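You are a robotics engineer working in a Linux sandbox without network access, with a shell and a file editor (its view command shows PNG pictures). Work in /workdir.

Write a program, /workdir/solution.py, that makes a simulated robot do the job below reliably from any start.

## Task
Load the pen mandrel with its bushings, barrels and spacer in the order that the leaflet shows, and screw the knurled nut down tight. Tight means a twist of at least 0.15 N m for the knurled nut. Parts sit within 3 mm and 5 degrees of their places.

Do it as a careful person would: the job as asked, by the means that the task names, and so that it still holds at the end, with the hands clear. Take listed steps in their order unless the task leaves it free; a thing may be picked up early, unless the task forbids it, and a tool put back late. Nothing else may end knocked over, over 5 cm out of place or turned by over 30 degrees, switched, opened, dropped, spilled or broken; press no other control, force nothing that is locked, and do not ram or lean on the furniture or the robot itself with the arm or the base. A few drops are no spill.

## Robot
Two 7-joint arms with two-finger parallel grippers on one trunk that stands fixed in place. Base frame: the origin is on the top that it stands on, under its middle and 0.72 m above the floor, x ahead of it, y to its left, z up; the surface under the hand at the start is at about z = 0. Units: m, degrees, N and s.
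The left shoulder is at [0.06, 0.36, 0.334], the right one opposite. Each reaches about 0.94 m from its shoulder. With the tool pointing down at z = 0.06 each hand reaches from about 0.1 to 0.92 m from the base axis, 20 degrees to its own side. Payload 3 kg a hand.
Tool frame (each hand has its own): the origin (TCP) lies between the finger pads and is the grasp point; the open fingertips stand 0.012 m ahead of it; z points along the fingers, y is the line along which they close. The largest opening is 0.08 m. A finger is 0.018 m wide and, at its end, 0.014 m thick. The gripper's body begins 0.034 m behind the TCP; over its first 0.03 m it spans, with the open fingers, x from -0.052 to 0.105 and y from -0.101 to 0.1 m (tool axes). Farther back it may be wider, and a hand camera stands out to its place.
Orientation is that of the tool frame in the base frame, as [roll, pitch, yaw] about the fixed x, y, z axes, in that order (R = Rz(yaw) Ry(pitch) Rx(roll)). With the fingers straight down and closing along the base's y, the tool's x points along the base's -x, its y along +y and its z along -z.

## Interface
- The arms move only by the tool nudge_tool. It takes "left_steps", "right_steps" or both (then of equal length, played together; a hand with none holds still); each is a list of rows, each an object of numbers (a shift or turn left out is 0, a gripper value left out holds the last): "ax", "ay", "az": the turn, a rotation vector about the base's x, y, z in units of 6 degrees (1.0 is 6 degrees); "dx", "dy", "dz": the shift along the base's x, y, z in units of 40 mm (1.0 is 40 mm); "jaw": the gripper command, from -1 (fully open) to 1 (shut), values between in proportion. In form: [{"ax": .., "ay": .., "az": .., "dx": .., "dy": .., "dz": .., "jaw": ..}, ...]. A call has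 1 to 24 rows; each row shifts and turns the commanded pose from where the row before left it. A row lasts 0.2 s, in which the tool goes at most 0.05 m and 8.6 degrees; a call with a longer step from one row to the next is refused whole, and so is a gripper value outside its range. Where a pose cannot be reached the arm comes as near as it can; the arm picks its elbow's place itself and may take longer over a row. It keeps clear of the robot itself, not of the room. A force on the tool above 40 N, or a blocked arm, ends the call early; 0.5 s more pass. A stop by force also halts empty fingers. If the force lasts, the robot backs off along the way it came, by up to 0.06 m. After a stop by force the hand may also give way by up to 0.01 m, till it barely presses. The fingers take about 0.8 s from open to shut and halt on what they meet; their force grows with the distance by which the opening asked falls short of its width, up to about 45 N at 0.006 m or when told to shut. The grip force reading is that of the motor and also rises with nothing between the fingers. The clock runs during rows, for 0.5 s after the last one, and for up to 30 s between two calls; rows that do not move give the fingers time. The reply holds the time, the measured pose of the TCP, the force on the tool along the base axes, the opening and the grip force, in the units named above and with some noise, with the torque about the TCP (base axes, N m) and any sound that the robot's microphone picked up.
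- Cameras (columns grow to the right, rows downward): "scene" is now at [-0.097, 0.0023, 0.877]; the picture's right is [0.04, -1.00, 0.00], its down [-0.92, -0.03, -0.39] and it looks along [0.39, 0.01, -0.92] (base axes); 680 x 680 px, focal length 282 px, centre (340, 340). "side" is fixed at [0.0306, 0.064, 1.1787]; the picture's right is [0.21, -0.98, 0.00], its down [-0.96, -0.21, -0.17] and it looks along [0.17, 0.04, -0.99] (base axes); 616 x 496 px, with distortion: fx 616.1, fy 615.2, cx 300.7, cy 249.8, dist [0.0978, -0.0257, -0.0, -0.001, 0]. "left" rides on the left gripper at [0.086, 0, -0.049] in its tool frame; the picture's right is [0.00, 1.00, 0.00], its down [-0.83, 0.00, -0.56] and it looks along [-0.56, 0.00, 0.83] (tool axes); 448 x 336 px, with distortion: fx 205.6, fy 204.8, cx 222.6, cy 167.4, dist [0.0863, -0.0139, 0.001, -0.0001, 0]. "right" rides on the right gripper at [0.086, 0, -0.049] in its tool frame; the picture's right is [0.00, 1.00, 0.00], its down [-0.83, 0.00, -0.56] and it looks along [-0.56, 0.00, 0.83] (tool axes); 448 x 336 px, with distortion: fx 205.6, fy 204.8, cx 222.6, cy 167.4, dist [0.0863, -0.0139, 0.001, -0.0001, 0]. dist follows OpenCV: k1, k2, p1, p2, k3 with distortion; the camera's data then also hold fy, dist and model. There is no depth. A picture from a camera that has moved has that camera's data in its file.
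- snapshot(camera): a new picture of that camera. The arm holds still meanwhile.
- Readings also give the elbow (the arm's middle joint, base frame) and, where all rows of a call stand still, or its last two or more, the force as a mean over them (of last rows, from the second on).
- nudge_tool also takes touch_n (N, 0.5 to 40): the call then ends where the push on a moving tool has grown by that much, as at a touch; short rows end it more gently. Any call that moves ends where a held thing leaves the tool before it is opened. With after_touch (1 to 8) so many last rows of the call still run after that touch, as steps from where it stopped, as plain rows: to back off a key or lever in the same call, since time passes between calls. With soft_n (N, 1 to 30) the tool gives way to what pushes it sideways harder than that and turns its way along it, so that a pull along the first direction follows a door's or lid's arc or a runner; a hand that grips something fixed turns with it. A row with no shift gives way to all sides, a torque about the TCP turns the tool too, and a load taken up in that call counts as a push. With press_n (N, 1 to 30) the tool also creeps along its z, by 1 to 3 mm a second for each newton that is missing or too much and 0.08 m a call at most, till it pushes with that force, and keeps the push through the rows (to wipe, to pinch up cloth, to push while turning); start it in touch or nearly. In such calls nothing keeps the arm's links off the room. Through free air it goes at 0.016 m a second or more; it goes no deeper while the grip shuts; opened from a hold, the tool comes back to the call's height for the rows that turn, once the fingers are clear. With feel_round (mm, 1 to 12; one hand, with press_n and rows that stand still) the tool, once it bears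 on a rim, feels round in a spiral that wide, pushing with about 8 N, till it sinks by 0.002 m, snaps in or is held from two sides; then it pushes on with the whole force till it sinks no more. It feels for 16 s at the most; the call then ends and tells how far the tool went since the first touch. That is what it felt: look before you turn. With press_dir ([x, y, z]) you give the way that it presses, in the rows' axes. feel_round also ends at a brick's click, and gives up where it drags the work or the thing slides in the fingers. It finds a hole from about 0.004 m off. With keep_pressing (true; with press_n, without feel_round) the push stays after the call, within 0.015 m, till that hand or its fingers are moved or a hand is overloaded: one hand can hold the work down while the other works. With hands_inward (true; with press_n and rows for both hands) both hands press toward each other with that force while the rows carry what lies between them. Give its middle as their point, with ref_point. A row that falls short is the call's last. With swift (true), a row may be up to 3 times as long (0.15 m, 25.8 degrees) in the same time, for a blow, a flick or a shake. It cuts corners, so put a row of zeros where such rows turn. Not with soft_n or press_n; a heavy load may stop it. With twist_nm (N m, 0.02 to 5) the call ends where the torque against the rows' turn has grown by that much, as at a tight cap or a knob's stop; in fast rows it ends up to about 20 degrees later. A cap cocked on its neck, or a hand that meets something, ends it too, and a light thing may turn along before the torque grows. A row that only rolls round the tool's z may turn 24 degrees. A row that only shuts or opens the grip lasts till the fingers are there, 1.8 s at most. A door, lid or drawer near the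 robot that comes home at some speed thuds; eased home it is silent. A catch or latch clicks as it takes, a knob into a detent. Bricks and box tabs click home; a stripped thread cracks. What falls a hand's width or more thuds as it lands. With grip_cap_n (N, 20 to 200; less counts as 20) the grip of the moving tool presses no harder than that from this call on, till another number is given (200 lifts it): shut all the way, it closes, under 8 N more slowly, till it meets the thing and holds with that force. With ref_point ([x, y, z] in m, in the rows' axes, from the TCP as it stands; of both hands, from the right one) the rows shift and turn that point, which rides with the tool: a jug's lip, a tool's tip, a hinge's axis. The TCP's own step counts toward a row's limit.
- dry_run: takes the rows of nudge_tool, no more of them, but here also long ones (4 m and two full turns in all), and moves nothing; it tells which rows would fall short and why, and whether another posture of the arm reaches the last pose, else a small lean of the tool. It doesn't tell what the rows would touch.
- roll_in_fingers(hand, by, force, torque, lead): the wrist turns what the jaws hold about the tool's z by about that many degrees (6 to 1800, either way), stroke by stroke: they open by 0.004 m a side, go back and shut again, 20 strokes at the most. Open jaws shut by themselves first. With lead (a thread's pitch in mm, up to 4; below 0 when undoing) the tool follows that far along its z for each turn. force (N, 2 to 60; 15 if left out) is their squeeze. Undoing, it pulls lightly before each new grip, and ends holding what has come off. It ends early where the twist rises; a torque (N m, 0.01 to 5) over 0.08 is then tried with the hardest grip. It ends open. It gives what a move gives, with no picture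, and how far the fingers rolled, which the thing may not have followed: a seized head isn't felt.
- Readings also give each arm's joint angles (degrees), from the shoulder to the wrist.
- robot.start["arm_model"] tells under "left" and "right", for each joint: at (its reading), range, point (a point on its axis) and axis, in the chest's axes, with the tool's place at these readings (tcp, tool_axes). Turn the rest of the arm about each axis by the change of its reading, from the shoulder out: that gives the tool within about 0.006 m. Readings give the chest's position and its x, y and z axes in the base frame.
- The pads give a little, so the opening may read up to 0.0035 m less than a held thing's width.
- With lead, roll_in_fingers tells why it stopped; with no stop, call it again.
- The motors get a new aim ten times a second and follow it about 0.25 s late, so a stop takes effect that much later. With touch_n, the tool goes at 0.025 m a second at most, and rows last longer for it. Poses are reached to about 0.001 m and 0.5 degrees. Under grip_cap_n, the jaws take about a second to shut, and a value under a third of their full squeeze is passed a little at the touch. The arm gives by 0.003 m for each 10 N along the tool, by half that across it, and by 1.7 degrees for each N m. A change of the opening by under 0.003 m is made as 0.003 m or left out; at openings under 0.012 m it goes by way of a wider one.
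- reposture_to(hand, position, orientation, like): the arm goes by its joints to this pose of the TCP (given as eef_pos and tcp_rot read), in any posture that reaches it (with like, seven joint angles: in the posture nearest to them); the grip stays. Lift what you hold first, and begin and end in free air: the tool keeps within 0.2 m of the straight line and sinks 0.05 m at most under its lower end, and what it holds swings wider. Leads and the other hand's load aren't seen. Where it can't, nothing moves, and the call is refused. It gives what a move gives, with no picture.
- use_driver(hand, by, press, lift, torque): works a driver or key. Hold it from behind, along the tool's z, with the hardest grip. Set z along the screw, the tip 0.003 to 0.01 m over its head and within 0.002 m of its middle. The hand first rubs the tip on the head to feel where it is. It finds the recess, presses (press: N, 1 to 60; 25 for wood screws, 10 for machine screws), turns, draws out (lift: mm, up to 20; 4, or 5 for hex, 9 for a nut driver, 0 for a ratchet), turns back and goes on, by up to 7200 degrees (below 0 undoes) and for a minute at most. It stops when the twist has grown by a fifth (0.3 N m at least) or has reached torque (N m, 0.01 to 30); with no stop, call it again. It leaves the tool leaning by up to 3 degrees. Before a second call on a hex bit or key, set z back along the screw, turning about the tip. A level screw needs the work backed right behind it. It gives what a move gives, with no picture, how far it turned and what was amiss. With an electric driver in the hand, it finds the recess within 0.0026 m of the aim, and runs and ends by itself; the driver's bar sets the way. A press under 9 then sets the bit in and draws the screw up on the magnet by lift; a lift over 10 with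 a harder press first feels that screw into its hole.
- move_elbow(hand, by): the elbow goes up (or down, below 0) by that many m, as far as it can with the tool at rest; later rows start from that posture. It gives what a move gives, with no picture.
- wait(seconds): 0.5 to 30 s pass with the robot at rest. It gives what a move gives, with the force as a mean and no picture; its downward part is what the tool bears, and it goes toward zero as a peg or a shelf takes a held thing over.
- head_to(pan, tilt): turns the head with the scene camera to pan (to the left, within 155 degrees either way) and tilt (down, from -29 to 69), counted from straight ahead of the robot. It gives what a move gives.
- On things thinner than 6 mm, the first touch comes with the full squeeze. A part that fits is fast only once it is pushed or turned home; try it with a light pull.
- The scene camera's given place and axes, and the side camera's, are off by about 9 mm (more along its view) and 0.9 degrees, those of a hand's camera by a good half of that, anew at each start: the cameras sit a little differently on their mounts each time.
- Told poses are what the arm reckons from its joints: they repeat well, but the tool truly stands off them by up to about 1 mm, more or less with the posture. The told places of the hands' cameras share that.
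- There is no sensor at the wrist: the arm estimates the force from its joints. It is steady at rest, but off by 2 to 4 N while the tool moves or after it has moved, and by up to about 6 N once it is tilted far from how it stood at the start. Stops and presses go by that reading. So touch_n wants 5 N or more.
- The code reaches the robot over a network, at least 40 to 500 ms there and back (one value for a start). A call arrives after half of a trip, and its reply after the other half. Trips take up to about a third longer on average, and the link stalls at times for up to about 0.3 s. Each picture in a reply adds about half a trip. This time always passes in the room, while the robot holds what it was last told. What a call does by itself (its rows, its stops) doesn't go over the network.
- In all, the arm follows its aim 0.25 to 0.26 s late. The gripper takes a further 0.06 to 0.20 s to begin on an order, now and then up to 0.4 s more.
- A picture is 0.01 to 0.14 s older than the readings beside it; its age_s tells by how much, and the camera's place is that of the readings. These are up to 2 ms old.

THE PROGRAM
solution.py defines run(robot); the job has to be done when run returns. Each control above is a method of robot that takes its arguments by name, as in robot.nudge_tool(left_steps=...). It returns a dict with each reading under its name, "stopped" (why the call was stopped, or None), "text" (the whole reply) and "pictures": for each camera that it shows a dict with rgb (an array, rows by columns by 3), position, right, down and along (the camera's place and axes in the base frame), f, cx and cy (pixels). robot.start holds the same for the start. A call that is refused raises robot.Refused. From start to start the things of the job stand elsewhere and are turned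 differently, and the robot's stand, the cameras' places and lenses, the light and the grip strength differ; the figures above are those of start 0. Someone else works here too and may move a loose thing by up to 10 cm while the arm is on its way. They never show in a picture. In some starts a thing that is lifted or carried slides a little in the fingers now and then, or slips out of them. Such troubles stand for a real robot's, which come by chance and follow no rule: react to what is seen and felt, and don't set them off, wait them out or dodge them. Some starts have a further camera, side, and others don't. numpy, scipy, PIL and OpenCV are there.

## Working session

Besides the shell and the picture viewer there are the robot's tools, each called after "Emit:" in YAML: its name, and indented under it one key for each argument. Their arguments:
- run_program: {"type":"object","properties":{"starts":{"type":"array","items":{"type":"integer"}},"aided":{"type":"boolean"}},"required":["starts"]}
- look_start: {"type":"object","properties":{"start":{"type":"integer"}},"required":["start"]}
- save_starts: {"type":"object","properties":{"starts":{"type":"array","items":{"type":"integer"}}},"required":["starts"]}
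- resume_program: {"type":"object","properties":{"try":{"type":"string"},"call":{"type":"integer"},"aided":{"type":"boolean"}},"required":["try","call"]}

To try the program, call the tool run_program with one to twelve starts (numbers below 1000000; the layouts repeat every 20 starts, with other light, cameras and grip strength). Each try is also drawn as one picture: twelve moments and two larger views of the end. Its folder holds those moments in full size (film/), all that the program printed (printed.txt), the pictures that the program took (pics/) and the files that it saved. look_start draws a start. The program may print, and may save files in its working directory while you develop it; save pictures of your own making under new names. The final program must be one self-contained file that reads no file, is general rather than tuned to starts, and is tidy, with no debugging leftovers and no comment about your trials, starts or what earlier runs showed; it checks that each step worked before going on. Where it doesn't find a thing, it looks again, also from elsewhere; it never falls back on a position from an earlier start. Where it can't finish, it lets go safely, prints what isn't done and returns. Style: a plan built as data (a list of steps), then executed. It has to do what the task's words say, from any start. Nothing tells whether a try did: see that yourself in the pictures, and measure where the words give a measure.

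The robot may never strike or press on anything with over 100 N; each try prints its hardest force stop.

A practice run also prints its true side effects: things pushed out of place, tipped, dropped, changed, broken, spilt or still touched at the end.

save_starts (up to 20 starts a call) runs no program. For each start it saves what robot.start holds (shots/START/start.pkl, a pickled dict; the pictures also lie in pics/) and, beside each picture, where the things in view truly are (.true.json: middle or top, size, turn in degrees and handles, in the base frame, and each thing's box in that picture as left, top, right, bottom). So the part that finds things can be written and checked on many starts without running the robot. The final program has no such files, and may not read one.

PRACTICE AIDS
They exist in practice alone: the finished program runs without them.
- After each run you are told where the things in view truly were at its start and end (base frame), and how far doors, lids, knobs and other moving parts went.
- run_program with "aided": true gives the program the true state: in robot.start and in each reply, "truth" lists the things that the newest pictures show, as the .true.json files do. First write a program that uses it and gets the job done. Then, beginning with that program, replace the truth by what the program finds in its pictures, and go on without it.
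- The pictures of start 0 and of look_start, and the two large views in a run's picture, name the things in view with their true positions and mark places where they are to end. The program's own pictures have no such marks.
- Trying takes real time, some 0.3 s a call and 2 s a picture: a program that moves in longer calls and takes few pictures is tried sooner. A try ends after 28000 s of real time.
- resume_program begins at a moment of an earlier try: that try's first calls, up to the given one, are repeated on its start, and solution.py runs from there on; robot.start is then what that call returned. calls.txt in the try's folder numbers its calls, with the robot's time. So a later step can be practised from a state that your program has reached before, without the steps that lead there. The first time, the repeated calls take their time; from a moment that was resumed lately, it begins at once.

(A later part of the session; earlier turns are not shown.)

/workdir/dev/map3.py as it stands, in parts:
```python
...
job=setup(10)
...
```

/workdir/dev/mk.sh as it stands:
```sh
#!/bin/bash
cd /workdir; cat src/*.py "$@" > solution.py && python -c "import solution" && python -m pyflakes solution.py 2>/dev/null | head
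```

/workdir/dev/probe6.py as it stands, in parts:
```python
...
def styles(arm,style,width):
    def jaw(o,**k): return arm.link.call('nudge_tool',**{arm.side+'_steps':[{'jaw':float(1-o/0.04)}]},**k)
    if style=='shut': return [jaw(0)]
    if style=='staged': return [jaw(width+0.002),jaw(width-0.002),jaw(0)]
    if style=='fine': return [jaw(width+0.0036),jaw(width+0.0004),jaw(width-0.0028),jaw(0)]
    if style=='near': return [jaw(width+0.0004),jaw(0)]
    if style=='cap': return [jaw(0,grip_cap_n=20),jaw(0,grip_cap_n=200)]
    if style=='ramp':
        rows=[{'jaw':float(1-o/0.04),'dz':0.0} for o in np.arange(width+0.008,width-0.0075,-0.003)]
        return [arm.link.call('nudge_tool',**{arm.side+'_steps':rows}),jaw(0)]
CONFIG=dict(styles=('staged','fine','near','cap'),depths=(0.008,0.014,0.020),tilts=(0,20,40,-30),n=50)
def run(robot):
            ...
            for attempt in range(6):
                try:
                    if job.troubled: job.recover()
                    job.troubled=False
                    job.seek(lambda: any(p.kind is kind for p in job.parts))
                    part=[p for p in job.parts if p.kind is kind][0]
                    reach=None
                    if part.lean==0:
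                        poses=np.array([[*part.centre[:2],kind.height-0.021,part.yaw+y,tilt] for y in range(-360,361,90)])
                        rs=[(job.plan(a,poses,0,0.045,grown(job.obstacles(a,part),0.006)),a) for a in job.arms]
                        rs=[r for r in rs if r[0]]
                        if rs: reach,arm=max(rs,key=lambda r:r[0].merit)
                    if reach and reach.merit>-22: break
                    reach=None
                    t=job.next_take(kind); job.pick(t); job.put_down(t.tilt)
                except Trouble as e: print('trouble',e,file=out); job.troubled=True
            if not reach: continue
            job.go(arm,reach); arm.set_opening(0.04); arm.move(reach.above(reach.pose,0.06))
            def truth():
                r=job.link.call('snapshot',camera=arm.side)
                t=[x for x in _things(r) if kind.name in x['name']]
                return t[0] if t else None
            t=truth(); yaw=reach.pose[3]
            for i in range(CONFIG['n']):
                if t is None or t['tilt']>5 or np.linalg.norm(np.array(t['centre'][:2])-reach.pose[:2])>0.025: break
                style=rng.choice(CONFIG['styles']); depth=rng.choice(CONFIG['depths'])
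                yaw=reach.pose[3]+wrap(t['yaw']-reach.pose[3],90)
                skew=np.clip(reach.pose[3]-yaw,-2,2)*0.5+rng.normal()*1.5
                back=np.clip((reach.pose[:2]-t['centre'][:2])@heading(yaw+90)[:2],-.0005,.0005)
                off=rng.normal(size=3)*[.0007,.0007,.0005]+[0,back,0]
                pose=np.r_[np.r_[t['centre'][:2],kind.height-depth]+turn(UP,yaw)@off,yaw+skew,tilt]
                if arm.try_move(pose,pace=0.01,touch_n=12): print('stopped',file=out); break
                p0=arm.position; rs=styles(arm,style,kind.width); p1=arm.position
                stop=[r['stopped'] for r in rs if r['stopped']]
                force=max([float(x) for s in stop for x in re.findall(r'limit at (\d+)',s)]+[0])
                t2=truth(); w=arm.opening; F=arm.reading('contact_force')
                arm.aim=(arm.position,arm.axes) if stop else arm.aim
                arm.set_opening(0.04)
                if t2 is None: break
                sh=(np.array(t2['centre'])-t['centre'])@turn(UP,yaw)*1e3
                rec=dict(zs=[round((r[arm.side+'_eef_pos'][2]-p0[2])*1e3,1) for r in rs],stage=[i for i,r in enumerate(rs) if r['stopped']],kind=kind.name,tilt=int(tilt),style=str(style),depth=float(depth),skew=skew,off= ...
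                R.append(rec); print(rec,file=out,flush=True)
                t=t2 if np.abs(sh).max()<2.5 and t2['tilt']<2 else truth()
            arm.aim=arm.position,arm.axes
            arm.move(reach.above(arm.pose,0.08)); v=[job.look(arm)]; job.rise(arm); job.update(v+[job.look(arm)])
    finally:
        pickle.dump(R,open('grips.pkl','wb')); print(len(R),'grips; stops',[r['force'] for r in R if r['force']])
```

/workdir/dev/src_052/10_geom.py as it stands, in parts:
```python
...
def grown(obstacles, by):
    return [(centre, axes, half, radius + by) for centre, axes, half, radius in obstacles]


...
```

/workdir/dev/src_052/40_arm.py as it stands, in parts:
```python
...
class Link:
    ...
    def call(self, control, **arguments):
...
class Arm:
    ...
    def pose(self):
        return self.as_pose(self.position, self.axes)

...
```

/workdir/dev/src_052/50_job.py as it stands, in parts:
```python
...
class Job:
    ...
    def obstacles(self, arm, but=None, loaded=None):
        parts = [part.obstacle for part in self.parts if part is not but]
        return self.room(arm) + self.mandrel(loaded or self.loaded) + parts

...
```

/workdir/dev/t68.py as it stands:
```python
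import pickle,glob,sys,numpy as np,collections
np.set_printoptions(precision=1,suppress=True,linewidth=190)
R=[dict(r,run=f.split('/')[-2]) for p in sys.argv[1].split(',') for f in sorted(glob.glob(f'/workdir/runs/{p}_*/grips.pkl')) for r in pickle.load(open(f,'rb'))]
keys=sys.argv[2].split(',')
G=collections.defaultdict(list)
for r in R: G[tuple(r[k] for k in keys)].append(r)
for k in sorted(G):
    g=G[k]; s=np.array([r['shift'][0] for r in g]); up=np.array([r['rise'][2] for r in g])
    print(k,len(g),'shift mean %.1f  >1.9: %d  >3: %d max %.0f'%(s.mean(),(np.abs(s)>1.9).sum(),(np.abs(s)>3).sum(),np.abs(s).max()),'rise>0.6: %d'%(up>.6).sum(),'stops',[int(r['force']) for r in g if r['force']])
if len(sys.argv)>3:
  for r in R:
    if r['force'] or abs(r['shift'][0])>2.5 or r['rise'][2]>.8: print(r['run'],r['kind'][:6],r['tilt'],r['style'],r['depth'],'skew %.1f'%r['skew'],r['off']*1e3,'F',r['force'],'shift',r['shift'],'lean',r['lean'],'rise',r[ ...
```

```bash
cd /workdir/dev; python t68.py 055 style; python t68.py 055 depth;  python t68.py 055 tilt; python t68.py 055 style,depth x | sed 's/055_start//'
```

```text
('cap',) 332 shift mean -0.1  >1.9: 7  >3: 1 max 8 rise>0.6: 5 stops []
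('fine',) 325 shift mean -0.0  >1.9: 0  >3: 0 max 1 rise>0.6: 3 stops []
('near',) 353 shift mean 0.0  >1.9: 0  >3: 0 max 1 rise>0.6: 5 stops [40]
('staged',) 353 shift mean -0.1  >1.9: 7  >3: 3 max 8 rise>0.6: 6 stops [40, 40, 40, 40, 40, 40]
(0.008,) 457 shift mean -0.0  >1.9: 6  >3: 1 max 4 rise>0.6: 6 stops [40]
(0.014,) 477 shift mean -0.0  >1.9: 4  >3: 0 max 2 rise>0.6: 5 stops [40, 40, 40]
(0.02,) 429 shift mean -0.1  >1.9: 4  >3: 3 max 8 rise>0.6: 8 stops [40, 40, 40]
(-30,) 300 shift mean 0.1  >1.9: 2  >3: 0 max 2 rise>0.6: 3 stops [40]
(0,) 329 shift mean -0.0  >1.9: 0  >3: 0 max 2 rise>0.6: 4 stops [40, 40, 40]
(20,) 350 shift mean -0.0  >1.9: 1  >3: 0 max 2 rise>0.6: 5 stops [40]
(40,) 384 shift mean -0.2  >1.9: 11  >3: 4 max 8 rise>0.6: 7 stops [40, 40]
('cap', 0.008) 114 shift mean 0.0  >1.9: 3  >3: 0 max 2 rise>0.6: 3 stops []
('cap', 0.014) 107 shift mean -0.1  >1.9: 2  >3: 0 max 2 rise>0.6: 1 stops []
('cap', 0.02) 111 shift mean -0.2  >1.9: 2  >3: 1 max 8 rise>0.6: 1 stops []
('fine', 0.008) 112 shift mean -0.0  >1.9: 0  >3: 0 max 1 rise>0.6: 0 stops []
('fine', 0.014) 114 shift mean -0.1  >1.9: 0  >3: 0 max 1 rise>0.6: 1 stops []
('fine', 0.02) 99 shift mean -0.0  >1.9: 0  >3: 0 max 1 rise>0.6: 2 stops []
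('near', 0.008) 121 shift mean -0.0  >1.9: 0  >3: 0 max 1 rise>0.6: 1 stops []
('near', 0.014) 122 shift mean 0.0  >1.9: 0  >3: 0 max 1 rise>0.6: 2 stops []
('near', 0.02) 110 shift mean 0.1  >1.9: 0  >3: 0 max 1 rise>0.6: 2 stops [40]
('staged', 0.008) 110 shift mean -0.1  >1.9: 3  >3: 1 max 4 rise>0.6: 2 stops [40]
('staged', 0.014) 134 shift mean 0.0  >1.9: 2  >3: 0 max 2 rise>0.6: 1 stops [40, 40, 40]
('staged', 0.02) 109 shift mean -0.2  >1.9: 2  >3: 2 max 8 rise>0.6: 3 stops [40, 40]
201 short  20 fine 0.02 skew -2.2 [0.1 1.  0.6] F 0 shift [-0.3  1.   0. ] lean 0 rise [ 0.1 -0.2  0.9] [np.float64(0.0), np.float64(0.9), np.float64(0.9), np.float64(0.9)] [] 0.0209
201 short  20 near 0.02 skew -1.1 [1.  0.3 0.7] F 40.0 shift [1.  0.2 0. ] lean 0 rise [0.2 0.  1.1] [np.float64(0.0), np.float64(1.1)] [1] 0.0209
201 short  40 staged 0.02 skew -3.2 [0.4 0.4 0. ] F 0 shift [-7.3  0.2  0. ] lean 0 rise [-0.8  0.1  0.9] [np.float64(0.5), np.float64(0.9), np.float64(0.9)] [] 0.0209
212 long w 0 staged 0.02 skew 0.7 [0.1 1.2 0.2] F 40.0 shift [-0.1  1.4  0. ] lean 0 rise [-0.2  0.3  0.3] [np.float64(0.0), np.float64(0.4), np.float64(0.3)] [1] 0.021
212 long w -30 near 0.014 skew 1.5 [-0.2 -0.7  0. ] F 0 shift [ 0.7 -0.7  0. ] lean 0 rise [0.1 0.1 0.9] [np.float64(0.0), np.float64(0.9)] [] 0.021
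212 short  40 staged 0.02 skew -1.5 [ 0.2 -0.4 -0.5] F 0 shift [-8.  -0.1  0. ] lean 0 rise [-1.   0.3  0.4] [np.float64(0.0), np.float64(0.4), np.float64(0.4)] [] 0.021
213 short  20 fine 0.014 skew 1.1 [-0.3  0.1 -0.8] F 0 shift [0. 0. 0.] lean 0 rise [-0.1  0.1  1.1] [np.float64(0.0), np.float64(0.0), np.float64(1.1), np.float64(1.1)] [] 0.0211
215 long w 20 cap 0.008 skew 0.2 [0.8 0.7 1. ] F 0 shift [0.7 0.7 0. ] lean 0 rise [0.  0.  0.9] [np.float64(1.0), np.float64(0.9)] [] 0.021
217 long w 40 staged 0.008 skew -3.4 [-1.4 -1.  -0.9] F 0 shift [-2.8  0.   0. ] lean 0 rise [ 0.1  0.  -0.1] [np.float64(0.0), np.float64(-0.1), np.float64(-0.1)] [] 0.0209
217 long w 40 staged 0.008 skew -1.1 [-0.7 -1.5 -0.1] F 0 shift [-1.4 -0.1  0. ] lean 0 rise [ 0.5 -0.2  0.8] [np.float64(-0.1), np.float64(0.8), np.float64(0.8)] [] 0.0209
218 long w 0 staged 0.008 skew -2.6 [-0.   0.3 -0. ] F 0 shift [0.1 1.  0. ] lean 0 rise [ 0.1 -0.7  1.5] [np.float64(0.8), np.float64(1.5), np.float64(1.5)] [] 0.021
218 long w 0 staged 0.008 skew 0.4 [-0.3 -0.9 -0.5] F 40.0 shift [-0. -1.  0.] lean 0 rise [-0.2 -0.1  0. ] [np.float64(-0.1), np.float64(0.0), np.float64(0.0)] [1] 0.021
218 long w 0 staged 0.014 skew -1.4 [0.4 1.3 0.3] F 40.0 shift [0.1 2.  0. ] lean 0 rise [-0.5 -0.4  0.3] [np.float64(0.0), np.float64(0.3), np.float64(0.3)] [1] 0.021
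218 long w 0 near 0.008 skew 0.2 [ 0.1 -1.3  0.6] F 0 shift [-0.1 -1.   0. ] lean 0 rise [ 0.1 -0.1  0.9] [np.float64(1.0), np.float64(0.9)] [] 0.021
219 short  -30 staged 0.02 skew -1.2 [-0.3  0.2 -0.3] F 0 shift [0. 0. 0.] lean 0 rise [ 0.2 -0.1  0.8] [np.float64(0.1), np.float64(0.9), np.float64(0.8)] [] 0.0211
219 long w 0 cap 0.014 skew 1.4 [0.8 0.2 0.2] F 0 shift [0. 0. 0.] lean 0 rise [-0.3 -0.2  0.9] [np.float64(0.9), np.float64(0.9)] [] 0.0211
219 short  40 cap 0.02 skew 1.2 [ 0.7 -0.1  1.1] F 0 shift [-8.  -1.1  0. ] lean 0 rise [0.  0.  0.1] [np.float64(0.1), np.float64(0.1)] [] 0.0211
219 short  40 staged 0.008 skew -0.1 [ 0.4 -1.1  0.9] F 0 shift [-4.  -2.1  0. ] lean 0 rise [ 0.  -0.2  0.2] [np.float64(-0.1), np.float64(0.3), np.float64(0.2)] [] 0.0211
220 short  0 staged 0.02 skew -1.6 [1.  0.  0.2] F 0 shift [-0.5 -0.8  0. ] lean 0 rise [0.1 0.2 1.3] [np.float64(-0.1), np.float64(1.3), np.float64(1.3)] [] 0.021
220 long w -30 staged 0.02 skew -1.4 [-0.8 -1.7  0.2] F 40.0 shift [-0.  -1.4  0. ] lean 0 rise [0.1 0.3 0.1] [np.float64(0.0), np.float64(0.2), np.float64(0.1)] [1] 0.021
220 long w 40 staged 0.014 skew 1.4 [0.  1.  0.2] F 40.0 shift [-0.8  2.1  0. ] lean 0 rise [-0.6  0.3 -0.1] [np.float64(-0.1), np.float64(-0.1), np.float64(-0.1)] [1] 0.021
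220 long w 40 cap 0.02 skew 1.2 [ 0.2  1.3 -0.5] F 0 shift [-0.   1.4  0. ] lean 0 rise [ 0.  -0.1  0.8] [np.float64(0.8), np.float64(0.8)] [] 0.021
220 long w 40 staged 0.014 skew -0.1 [-0.4 -0.8 -0.7] F 40.0 shift [-0.7 -0.7  0. ] lean 0 rise [0.  0.1 0.1] [np.float64(0.0), np.float64(0.1), np.float64(0.1)] [1] 0.021
220 long w 40 near 0.02 skew -2.2 [-0.2  1.1 -0.2] F 0 shift [-0.2  1.4  0. ] lean 0 rise [0.1 0.  1. ] [np.float64(1.0), np.float64(1.0)] [] 0.021
220 long w 40 staged 0.014 skew 3.1 [-0.2 -0.2  0.2] F 0 shift [0. 0. 0.] lean 0 rise [0.1 0.  0.9] [np.float64(-0.1), np.float64(0.9), np.float64(0.9)] [] 0.021
```

```bash
cd /workdir; python - <<'E'
s=open('dev/probe6.py').read()
s=s.replace("    if style=='ramp':","""    if style=='fine6': return [jaw(width+0.0004+0.0032*k) for k in (3,2,1,0,-1)]+[jaw(0)]
    if style=='rows6':
        rows=[{'jaw':float(1-o/0.04)} for o in [width+0.0004+0.0032*k for k in (3,2,1,0,-1)]+[0]]
        return [arm.link.call('nudge_tool',**{arm.side+'_steps':rows})]
    if style=='ramp':""")
s=s.replace("styles=('staged','fine','near','cap'),depths=(0.008,0.014,0.020),tilts=(0,20,40,-30),n=50","styles=('fine','fine6','rows6'),depths=(0.008,0.008,0.013),tilts=(0,20,50,-30),n=50")
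s=s.replace("kind.height-0.021","kind.height-0.014")
s=s.replace("skew=np.clip(reach.pose[3]-yaw,-2,2)*0.5+rng.normal()*1.5","big=int(rng.choice([0,0,12,22])); skew=(np.sign(reach.pose[3]-yaw+1e-6)*big if big else np.clip(reach.pose[3]-yaw,-2,2)*0.5)+rng.normal()*1.5")
s=s.replace("off=rng.normal(size=3)*[.0007,.0007,.0005]","off=rng.normal(size=3)*[.0007,.001,.0005]")
s=s.replace("p0=arm.position; rs=","p0=arm.position; c0=job.link.readings['clock']; rs=").replace("rec=dict(","rec=dict(big=big,took=rs[-1]['clock']-c0,")
s=s.replace("round((r[arm.side+'_eef_pos'][2]-p0[2])*1e3,1)","float(round((r[arm.side+'_eef_pos'][2]-p0[2])*1e3,1))")
s=s.replace("grown(job.obstacles(a,part),0.006)","grown(job.obstacles(a,part),0.012)").replace("reach.merit>-22","reach.merit>-26")
open('dev/probe6.py','w').write(s)
E
dev/mk.sh dev/probe6.py
```

```text
(no output)
```

Emit:
run_program:
  starts: [212,213,219,217,201,218,215,220]
  aided: true

```text
start 212: the program ran to its end; ended at 1499 s after 1274 calls; force stops 0; side effects: none; picture: runs/056_start212/film.png
truly, at the start (base frame, m): steel bushing middle [0.358, 0.12, 0.007], turned 126.0 degrees; long walnut barrel middle [0.202, 0.05, 0.027], turned 44.0 degrees; brass bushing middle [0.341, 0.176, 0.006], turned 178.0 degrees; short maple barrel middle [0.128, 0.122, 0.021], turned 106.0 degrees; steel bushing middle [0.347, 0.089, 0.007], turned 178.0 degrees; mandrel spacer middle [0.148, 0.209, 0.006], turned -29.0 degrees; knurled nut middle [0.427, 0.185, 0.007], turned 142.0 degrees; cedar turning square middle [0.655, 0.01, 0.62], turned -88.0 degrees; ash turning square middle [0.655, -0.07, 0.62], turned -85.0 degrees; oak turning square middle [0.655, 0.1, 0.62], turned -91.0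 degrees; cherry turning square middle [0.655, 0.18, 0.62], turned -94.0 degrees; pen mandrel leaflet middle [0.593, 0.26, 0.133], turned -98.0 degrees
truly, at the end (base frame, m): steel bushing middle [0.358, 0.12, 0.007], turned 126.0 degrees; long walnut barrel middle [0.192, 0.04, 0.027], turned 66.0 degrees; brass bushing middle [0.341, 0.176, 0.006], turned 178.0 degrees; short maple barrel middle [0.316, 0.011, 0.021], turned 125.0 degrees; steel bushing middle [0.347, 0.089, 0.007], turned 178.0 degrees; mandrel spacer middle [0.148, 0.209, 0.006], turned -29.0 degrees; knurled nut middle [0.427, 0.185, 0.007], turned 142.0 degrees; pen mandrel leaflet middle [0.593, 0.26, 0.133], turned -98.0 degrees
162 grips; stops []

start 213: the program ran to its end; ended at 1618 s after 1422 calls; force stops 0; side effects: none; picture: runs/056_start213/film.png
truly, at the start (base frame, m): steel bushing middle [0.262, 0.457, 0.007], turned 135.0 degrees; long walnut barrel middle [0.423, 0.139, 0.027], turned 69.0 degrees; brass bushing middle [0.298, 0.234, 0.006], turned 34.0 degrees; short maple barrel middle [0.336, 0.155, 0.021], turned -145.0 degrees; steel bushing middle [0.253, 0.029, 0.007], turned 59.0 degrees; mandrel spacer middle [0.158, 0.008, 0.006], turned -165.0 degrees; knurled nut middle [0.157, 0.119, 0.007], turned 16.0 degrees; oak turning square middle [0.655, 0.1, 0.62], turned -91.0 degrees; ash turning square middle [0.655, -0.07, 0.62], turned -85.0 degrees; pen mandrel leaflet middle [0.611, 0.08, 0.133], turned -93.0 degrees
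truly, at the end (base frame, m): steel bushing middle [0.262, 0.457, 0.007], turned 135.0 degrees; long walnut barrel middle [0.324, -0.038, 0.027], turned 160.0 degrees; brass bushing middle [0.298, 0.234, 0.006], turned 34.0 degrees; short maple barrel middle [0.376, 0.17, 0.021], turned -161.0 degrees; steel bushing middle [0.253, 0.029, 0.007], turned 59.0 degrees; mandrel spacer middle [0.158, 0.008, 0.006], turned -165.0 degrees; knurled nut middle [0.157, 0.119, 0.007], turned 16.0 degrees; pen mandrel leaflet middle [0.611, 0.08, 0.133], turned -93.0 degrees
191 grips; stops []

start 219: the program ran to its end; ended at 1840 s after 1519 calls; force stops 0; side effects: none; picture: runs/056_start219/film.png
truly, at the start (base frame, m): steel bushing middle [0.233, 0.046, 0.007], turned -92.0 degrees; long walnut barrel middle [0.21, -0.152, 0.027], turned -97.0 degrees; brass bushing middle [0.347, 0.062, 0.006], turned -143.0 degrees; short maple barrel middle [0.148, 0.065, 0.021], turned 5.0 degrees; steel bushing middle [0.18, 0.228, 0.007], turned -47.0 degrees; mandrel spacer middle [0.251, -0.116, 0.006], turned 19.0 degrees; knurled nut middle [0.209, -0.068, 0.007], turned 48.0 degrees; ash turning square middle [0.655, -0.07, 0.62], turned -85.0 degrees; cedar turning square middle [0.655, 0.01, 0.62], turned -88.0 degrees; oak turning square middle [0.655, 0.1, 0.62], turned -91.0 degrees; cherry turning square middle [0.655, 0.18, 0.62], turned -94.0 degrees; pen mandrel leaflet middle [0.584, 0.141, 0.133], turned -92.0 degrees
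truly, at the end (base frame, m): steel bushing middle [0.233, 0.046, 0.007], turned -92.0 degrees; long walnut barrel middle [0.204, -0.151, 0.027], turned -117.0 degrees; brass bushing middle [0.347, 0.062, 0.006], turned -143.0 degrees; short maple barrel middle [0.339, -0.018, 0.021], turned -41.0 degrees; steel bushing middle [0.18, 0.228, 0.007], turned -47.0 degrees; mandrel spacer middle [0.251, -0.116, 0.006], turned 19.0 degrees; knurled nut middle [0.209, -0.068, 0.007], turned 48.0 degrees
200 grips; stops []

start 217: the program ran to its end; ended at 1509 s after 1368 calls; force stops 2, the hardest at 51 N; side effects: none; picture: runs/056_start217/film.png
truly, at the start (base frame, m): steel bushing middle [0.181, 0.18, 0.007], turned 63.0 degrees; long walnut barrel middle [0.329, 0.189, 0.027], turned 33.0 degrees; brass bushing middle [0.359, 0.32, 0.006], turned 59.0 degrees; short maple barrel middle [0.275, 0.293, 0.021], turned 31.0 degrees; steel bushing middle [0.152, 0.014, 0.007], turned -136.0 degrees; mandrel spacer middle [0.303, -0.036, 0.006], turned -17.0 degrees; knurled nut middle [0.192, -0.098, 0.007], turned 90.0 degrees; pen mandrel leaflet middle [0.6, 0.035, 0.133], turned -96.0 degrees
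truly, at the end (base frame, m): steel bushing middle [0.181, 0.18, 0.007], turned 63.0 degrees; long walnut barrel middle [0.346, -0.084, 0.027], turned -140.0 degrees; brass bushing middle [0.359, 0.32, 0.006], turned 59.0 degrees; short maple barrel middle [0.361, 0.038, 0.021], turned 29.0 degrees; steel bushing middle [0.152, 0.014, 0.007], turned -136.0 degrees; mandrel spacer middle [0.303, -0.036, 0.006], turned -17.0 degrees; knurled nut middle [0.192, -0.098, 0.007], turned 90.0 degrees; pen mandrel leaflet middle [0.6, 0.035, 0.133], turned -96.0 degrees
184 grips; stops [51.0]

start 201: the program ran to its end; ended at 1342 s after 1111 calls; force stops 0; side effects: none; picture: runs/056_start201/film.png
truly, at the start (base frame, m): steel bushing middle [0.221, 0.095, 0.007], turned 120.0 degrees; long walnut barrel middle [0.252, -0.184, 0.027], turned -16.0 degrees; brass bushing middle [0.207, -0.113, 0.006], turned -118.0 degrees; short maple barrel middle [0.149, 0.195, 0.021], turned 140.0 degrees; steel bushing middle [0.322, -0.18, 0.007], turned -118.0 degrees; mandrel spacer middle [0.144, -0.18, 0.006], turned 37.0 degrees; knurled nut middle [0.305, -0.219, 0.007], turned 180.0 degrees; cherry turning square middle [0.605, 0.03, 0.62], turned -94.0 degrees; oak turning square middle [0.605, -0.05, 0.62], turned -91.0 degrees; cedar turning square middle [0.605, -0.14, 0.62], turned -88.0 degrees; ash turning square middle [0.605, -0.22, 0.62], turned -85.0 degrees; pen mandrel leaflet middle [0.571, -0.113, 0.133], turned -91.0 degrees
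truly, at the end (base frame, m): steel bushing middle [0.221, 0.095, 0.007], turned 120.0 degrees; long walnut barrel middle [0.236, -0.185, 0.027], turned -19.0 degrees; brass bushing middle [0.207, -0.113, 0.006], turned -118.0 degrees; short maple barrel middle [0.242, 0.23, 0.021], turned 138.0 degrees; steel bushing middle [0.322, -0.18, 0.007], turned -118.0 degrees; mandrel spacer middle [0.144, -0.18, 0.006], turned 37.0 degrees; knurled nut middle [0.305, -0.219, 0.007], turned 180.0 degrees
150 grips; stops []

start 218: the program ran to its end; ended at 1805 s after 1361 calls; force stops 1, the hardest at 40 N; side effects: none; picture: runs/056_start218/film.png
truly, at the start (base frame, m): steel bushing middle [0.216, -0.073, 0.007], turned -168.0 degrees; long walnut barrel middle [0.198, 0.026, 0.027], turned 95.0 degrees; brass bushing middle [0.261, 0.236, 0.006], turned -3.0 degrees; short maple barrel middle [0.326, 0.358, 0.021], turned -63.0 degrees; steel bushing middle [0.305, -0.17, 0.007], turned 38.0 degrees; mandrel spacer middle [0.412, 0.157, 0.006], turned -28.0 degrees; knurled nut middle [0.274, -0.085, 0.007], turned 62.0 degrees; cherry turning square middle [0.655, 0.18, 0.62], turned -94.0 degrees; oak turning square middle [0.655, 0.1, 0.62], turned -91.0 degrees; cedar turning square middle [0.655, 0.01, 0.62], turned -88.0 degrees; ash turning square middle [0.655, -0.07, 0.62], turned -85.0 degrees; pen mandrel leaflet middle [0.584, 0.04, 0.133], turned -80.0 degrees
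truly, at the end (base frame, m): steel bushing middle [0.216, -0.073, 0.007], turned -168.0 degrees; long walnut barrel middle [0.198, 0.075, 0.027], turned 98.0 degrees; brass bushing middle [0.261, 0.236, 0.006], turned -3.0 degrees; short maple barrel middle [0.3, 0.343, 0.021], turned -62.0 degrees; steel bushing middle [0.305, -0.17, 0.007], turned 38.0 degrees; mandrel spacer middle [0.412, 0.157, 0.006], turned -28.0 degrees; knurled nut middle [0.274, -0.085, 0.007], turned 62.0 degrees; pen mandrel leaflet middle [0.584, 0.04, 0.133], turned -80.0 degrees
182 grips; stops [40.0]

start 215: the program ran to its end; ended at 1970 s after 1464 calls; force stops 1, the hardest at 40 N; side effects: none; picture: runs/056_start215/film.png
truly, at the start (base frame, m): steel bushing middle [0.238, -0.156, 0.007], turned -74.0 degrees; long walnut barrel middle [0.232, -0.212, 0.027], turned 143.0 degrees; brass bushing middle [0.264, 0.018, 0.006], turned -20.0 degrees; short maple barrel middle [0.196, 0.113, 0.021], turned -102.0 degrees; steel bushing middle [0.17, 0.063, 0.007], turned -162.0 degrees; mandrel spacer middle [0.293, -0.167, 0.006], turned 166.0 degrees; knurled nut middle [0.325, -0.302, 0.007], turned -72.0 degrees; cherry turning square middle [0.605, -0.02, 0.62], turned -94.0 degrees; oak turning square middle [0.605, -0.1, 0.62], turned -91.0 degrees; ash turning square middle [0.605, -0.27, 0.62], turned -85.0 degrees; cedar turning square middle [0.605, -0.19, 0.62], turned -88.0 degrees; pen mandrel leaflet middle [0.548, -0.023, 0.133], turned -89.0 degrees
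truly, at the end (base frame, m): steel bushing middle [0.238, -0.156, 0.007], turned -74.0 degrees; long walnut barrel middle [0.207, -0.218, 0.027], turned 130.0 degrees; brass bushing middle [0.264, 0.018, 0.006], turned -20.0 degrees; short maple barrel middle [0.201, 0.108, 0.021], turned -137.0 degrees; steel bushing middle [0.17, 0.063, 0.007], turned -162.0 degrees; mandrel spacer middle [0.293, -0.167, 0.006], turned 166.0 degrees; knurled nut middle [0.325, -0.302, 0.007], turned -72.0 degrees; pen mandrel leaflet middle [0.548, -0.023, 0.133], turned -89.0 degrees
200 grips; stops [40.0]

start 220: the program ran to its end; ended at 1342 s after 1152 calls; force stops 0; side effects: none; picture: runs/056_start220/film.png
truly, at the start (base frame, m): steel bushing middle [0.161, 0.152, 0.007], turned -148.0 degrees; long walnut barrel middle [0.128, -0.167, 0.027], turned 45.0 degrees; brass bushing middle [0.317, 0.338, 0.006], turned -6.0 degrees; short maple barrel middle [0.124, 0.26, 0.021], turned -130.0 degrees; steel bushing middle [0.334, 0.101, 0.007], turned -31.0 degrees; mandrel spacer middle [0.325, -0.069, 0.006], turned 131.0 degrees; knurled nut middle [0.174, -0.065, 0.007], turned -161.0 degrees; ash turning square middle [0.655, -0.07, 0.62], turned -85.0 degrees; cherry turning square middle [0.655, 0.18, 0.62], turned -94.0 degrees
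truly, at the end (base frame, m): steel bushing middle [0.161, 0.152, 0.007], turned -148.0 degrees; long walnut barrel middle [0.131, -0.162, 0.027], turned 57.0 degrees; brass bushing middle [0.317, 0.338, 0.006], turned -6.0 degrees; short maple barrel middle [0.411, -0.059, 0.021], turned -126.0 degrees; steel bushing middle [0.334, 0.101, 0.007], turned -31.0 degrees; mandrel spacer middle [0.325, -0.069, 0.006], turned 131.0 degrees; knurled nut middle [0.174, -0.065, 0.007], turned -161.0 degrees; pen mandrel leaflet middle [0.594, 0.052, 0.133], turned -93.0 degrees
150 grips; stops []
```

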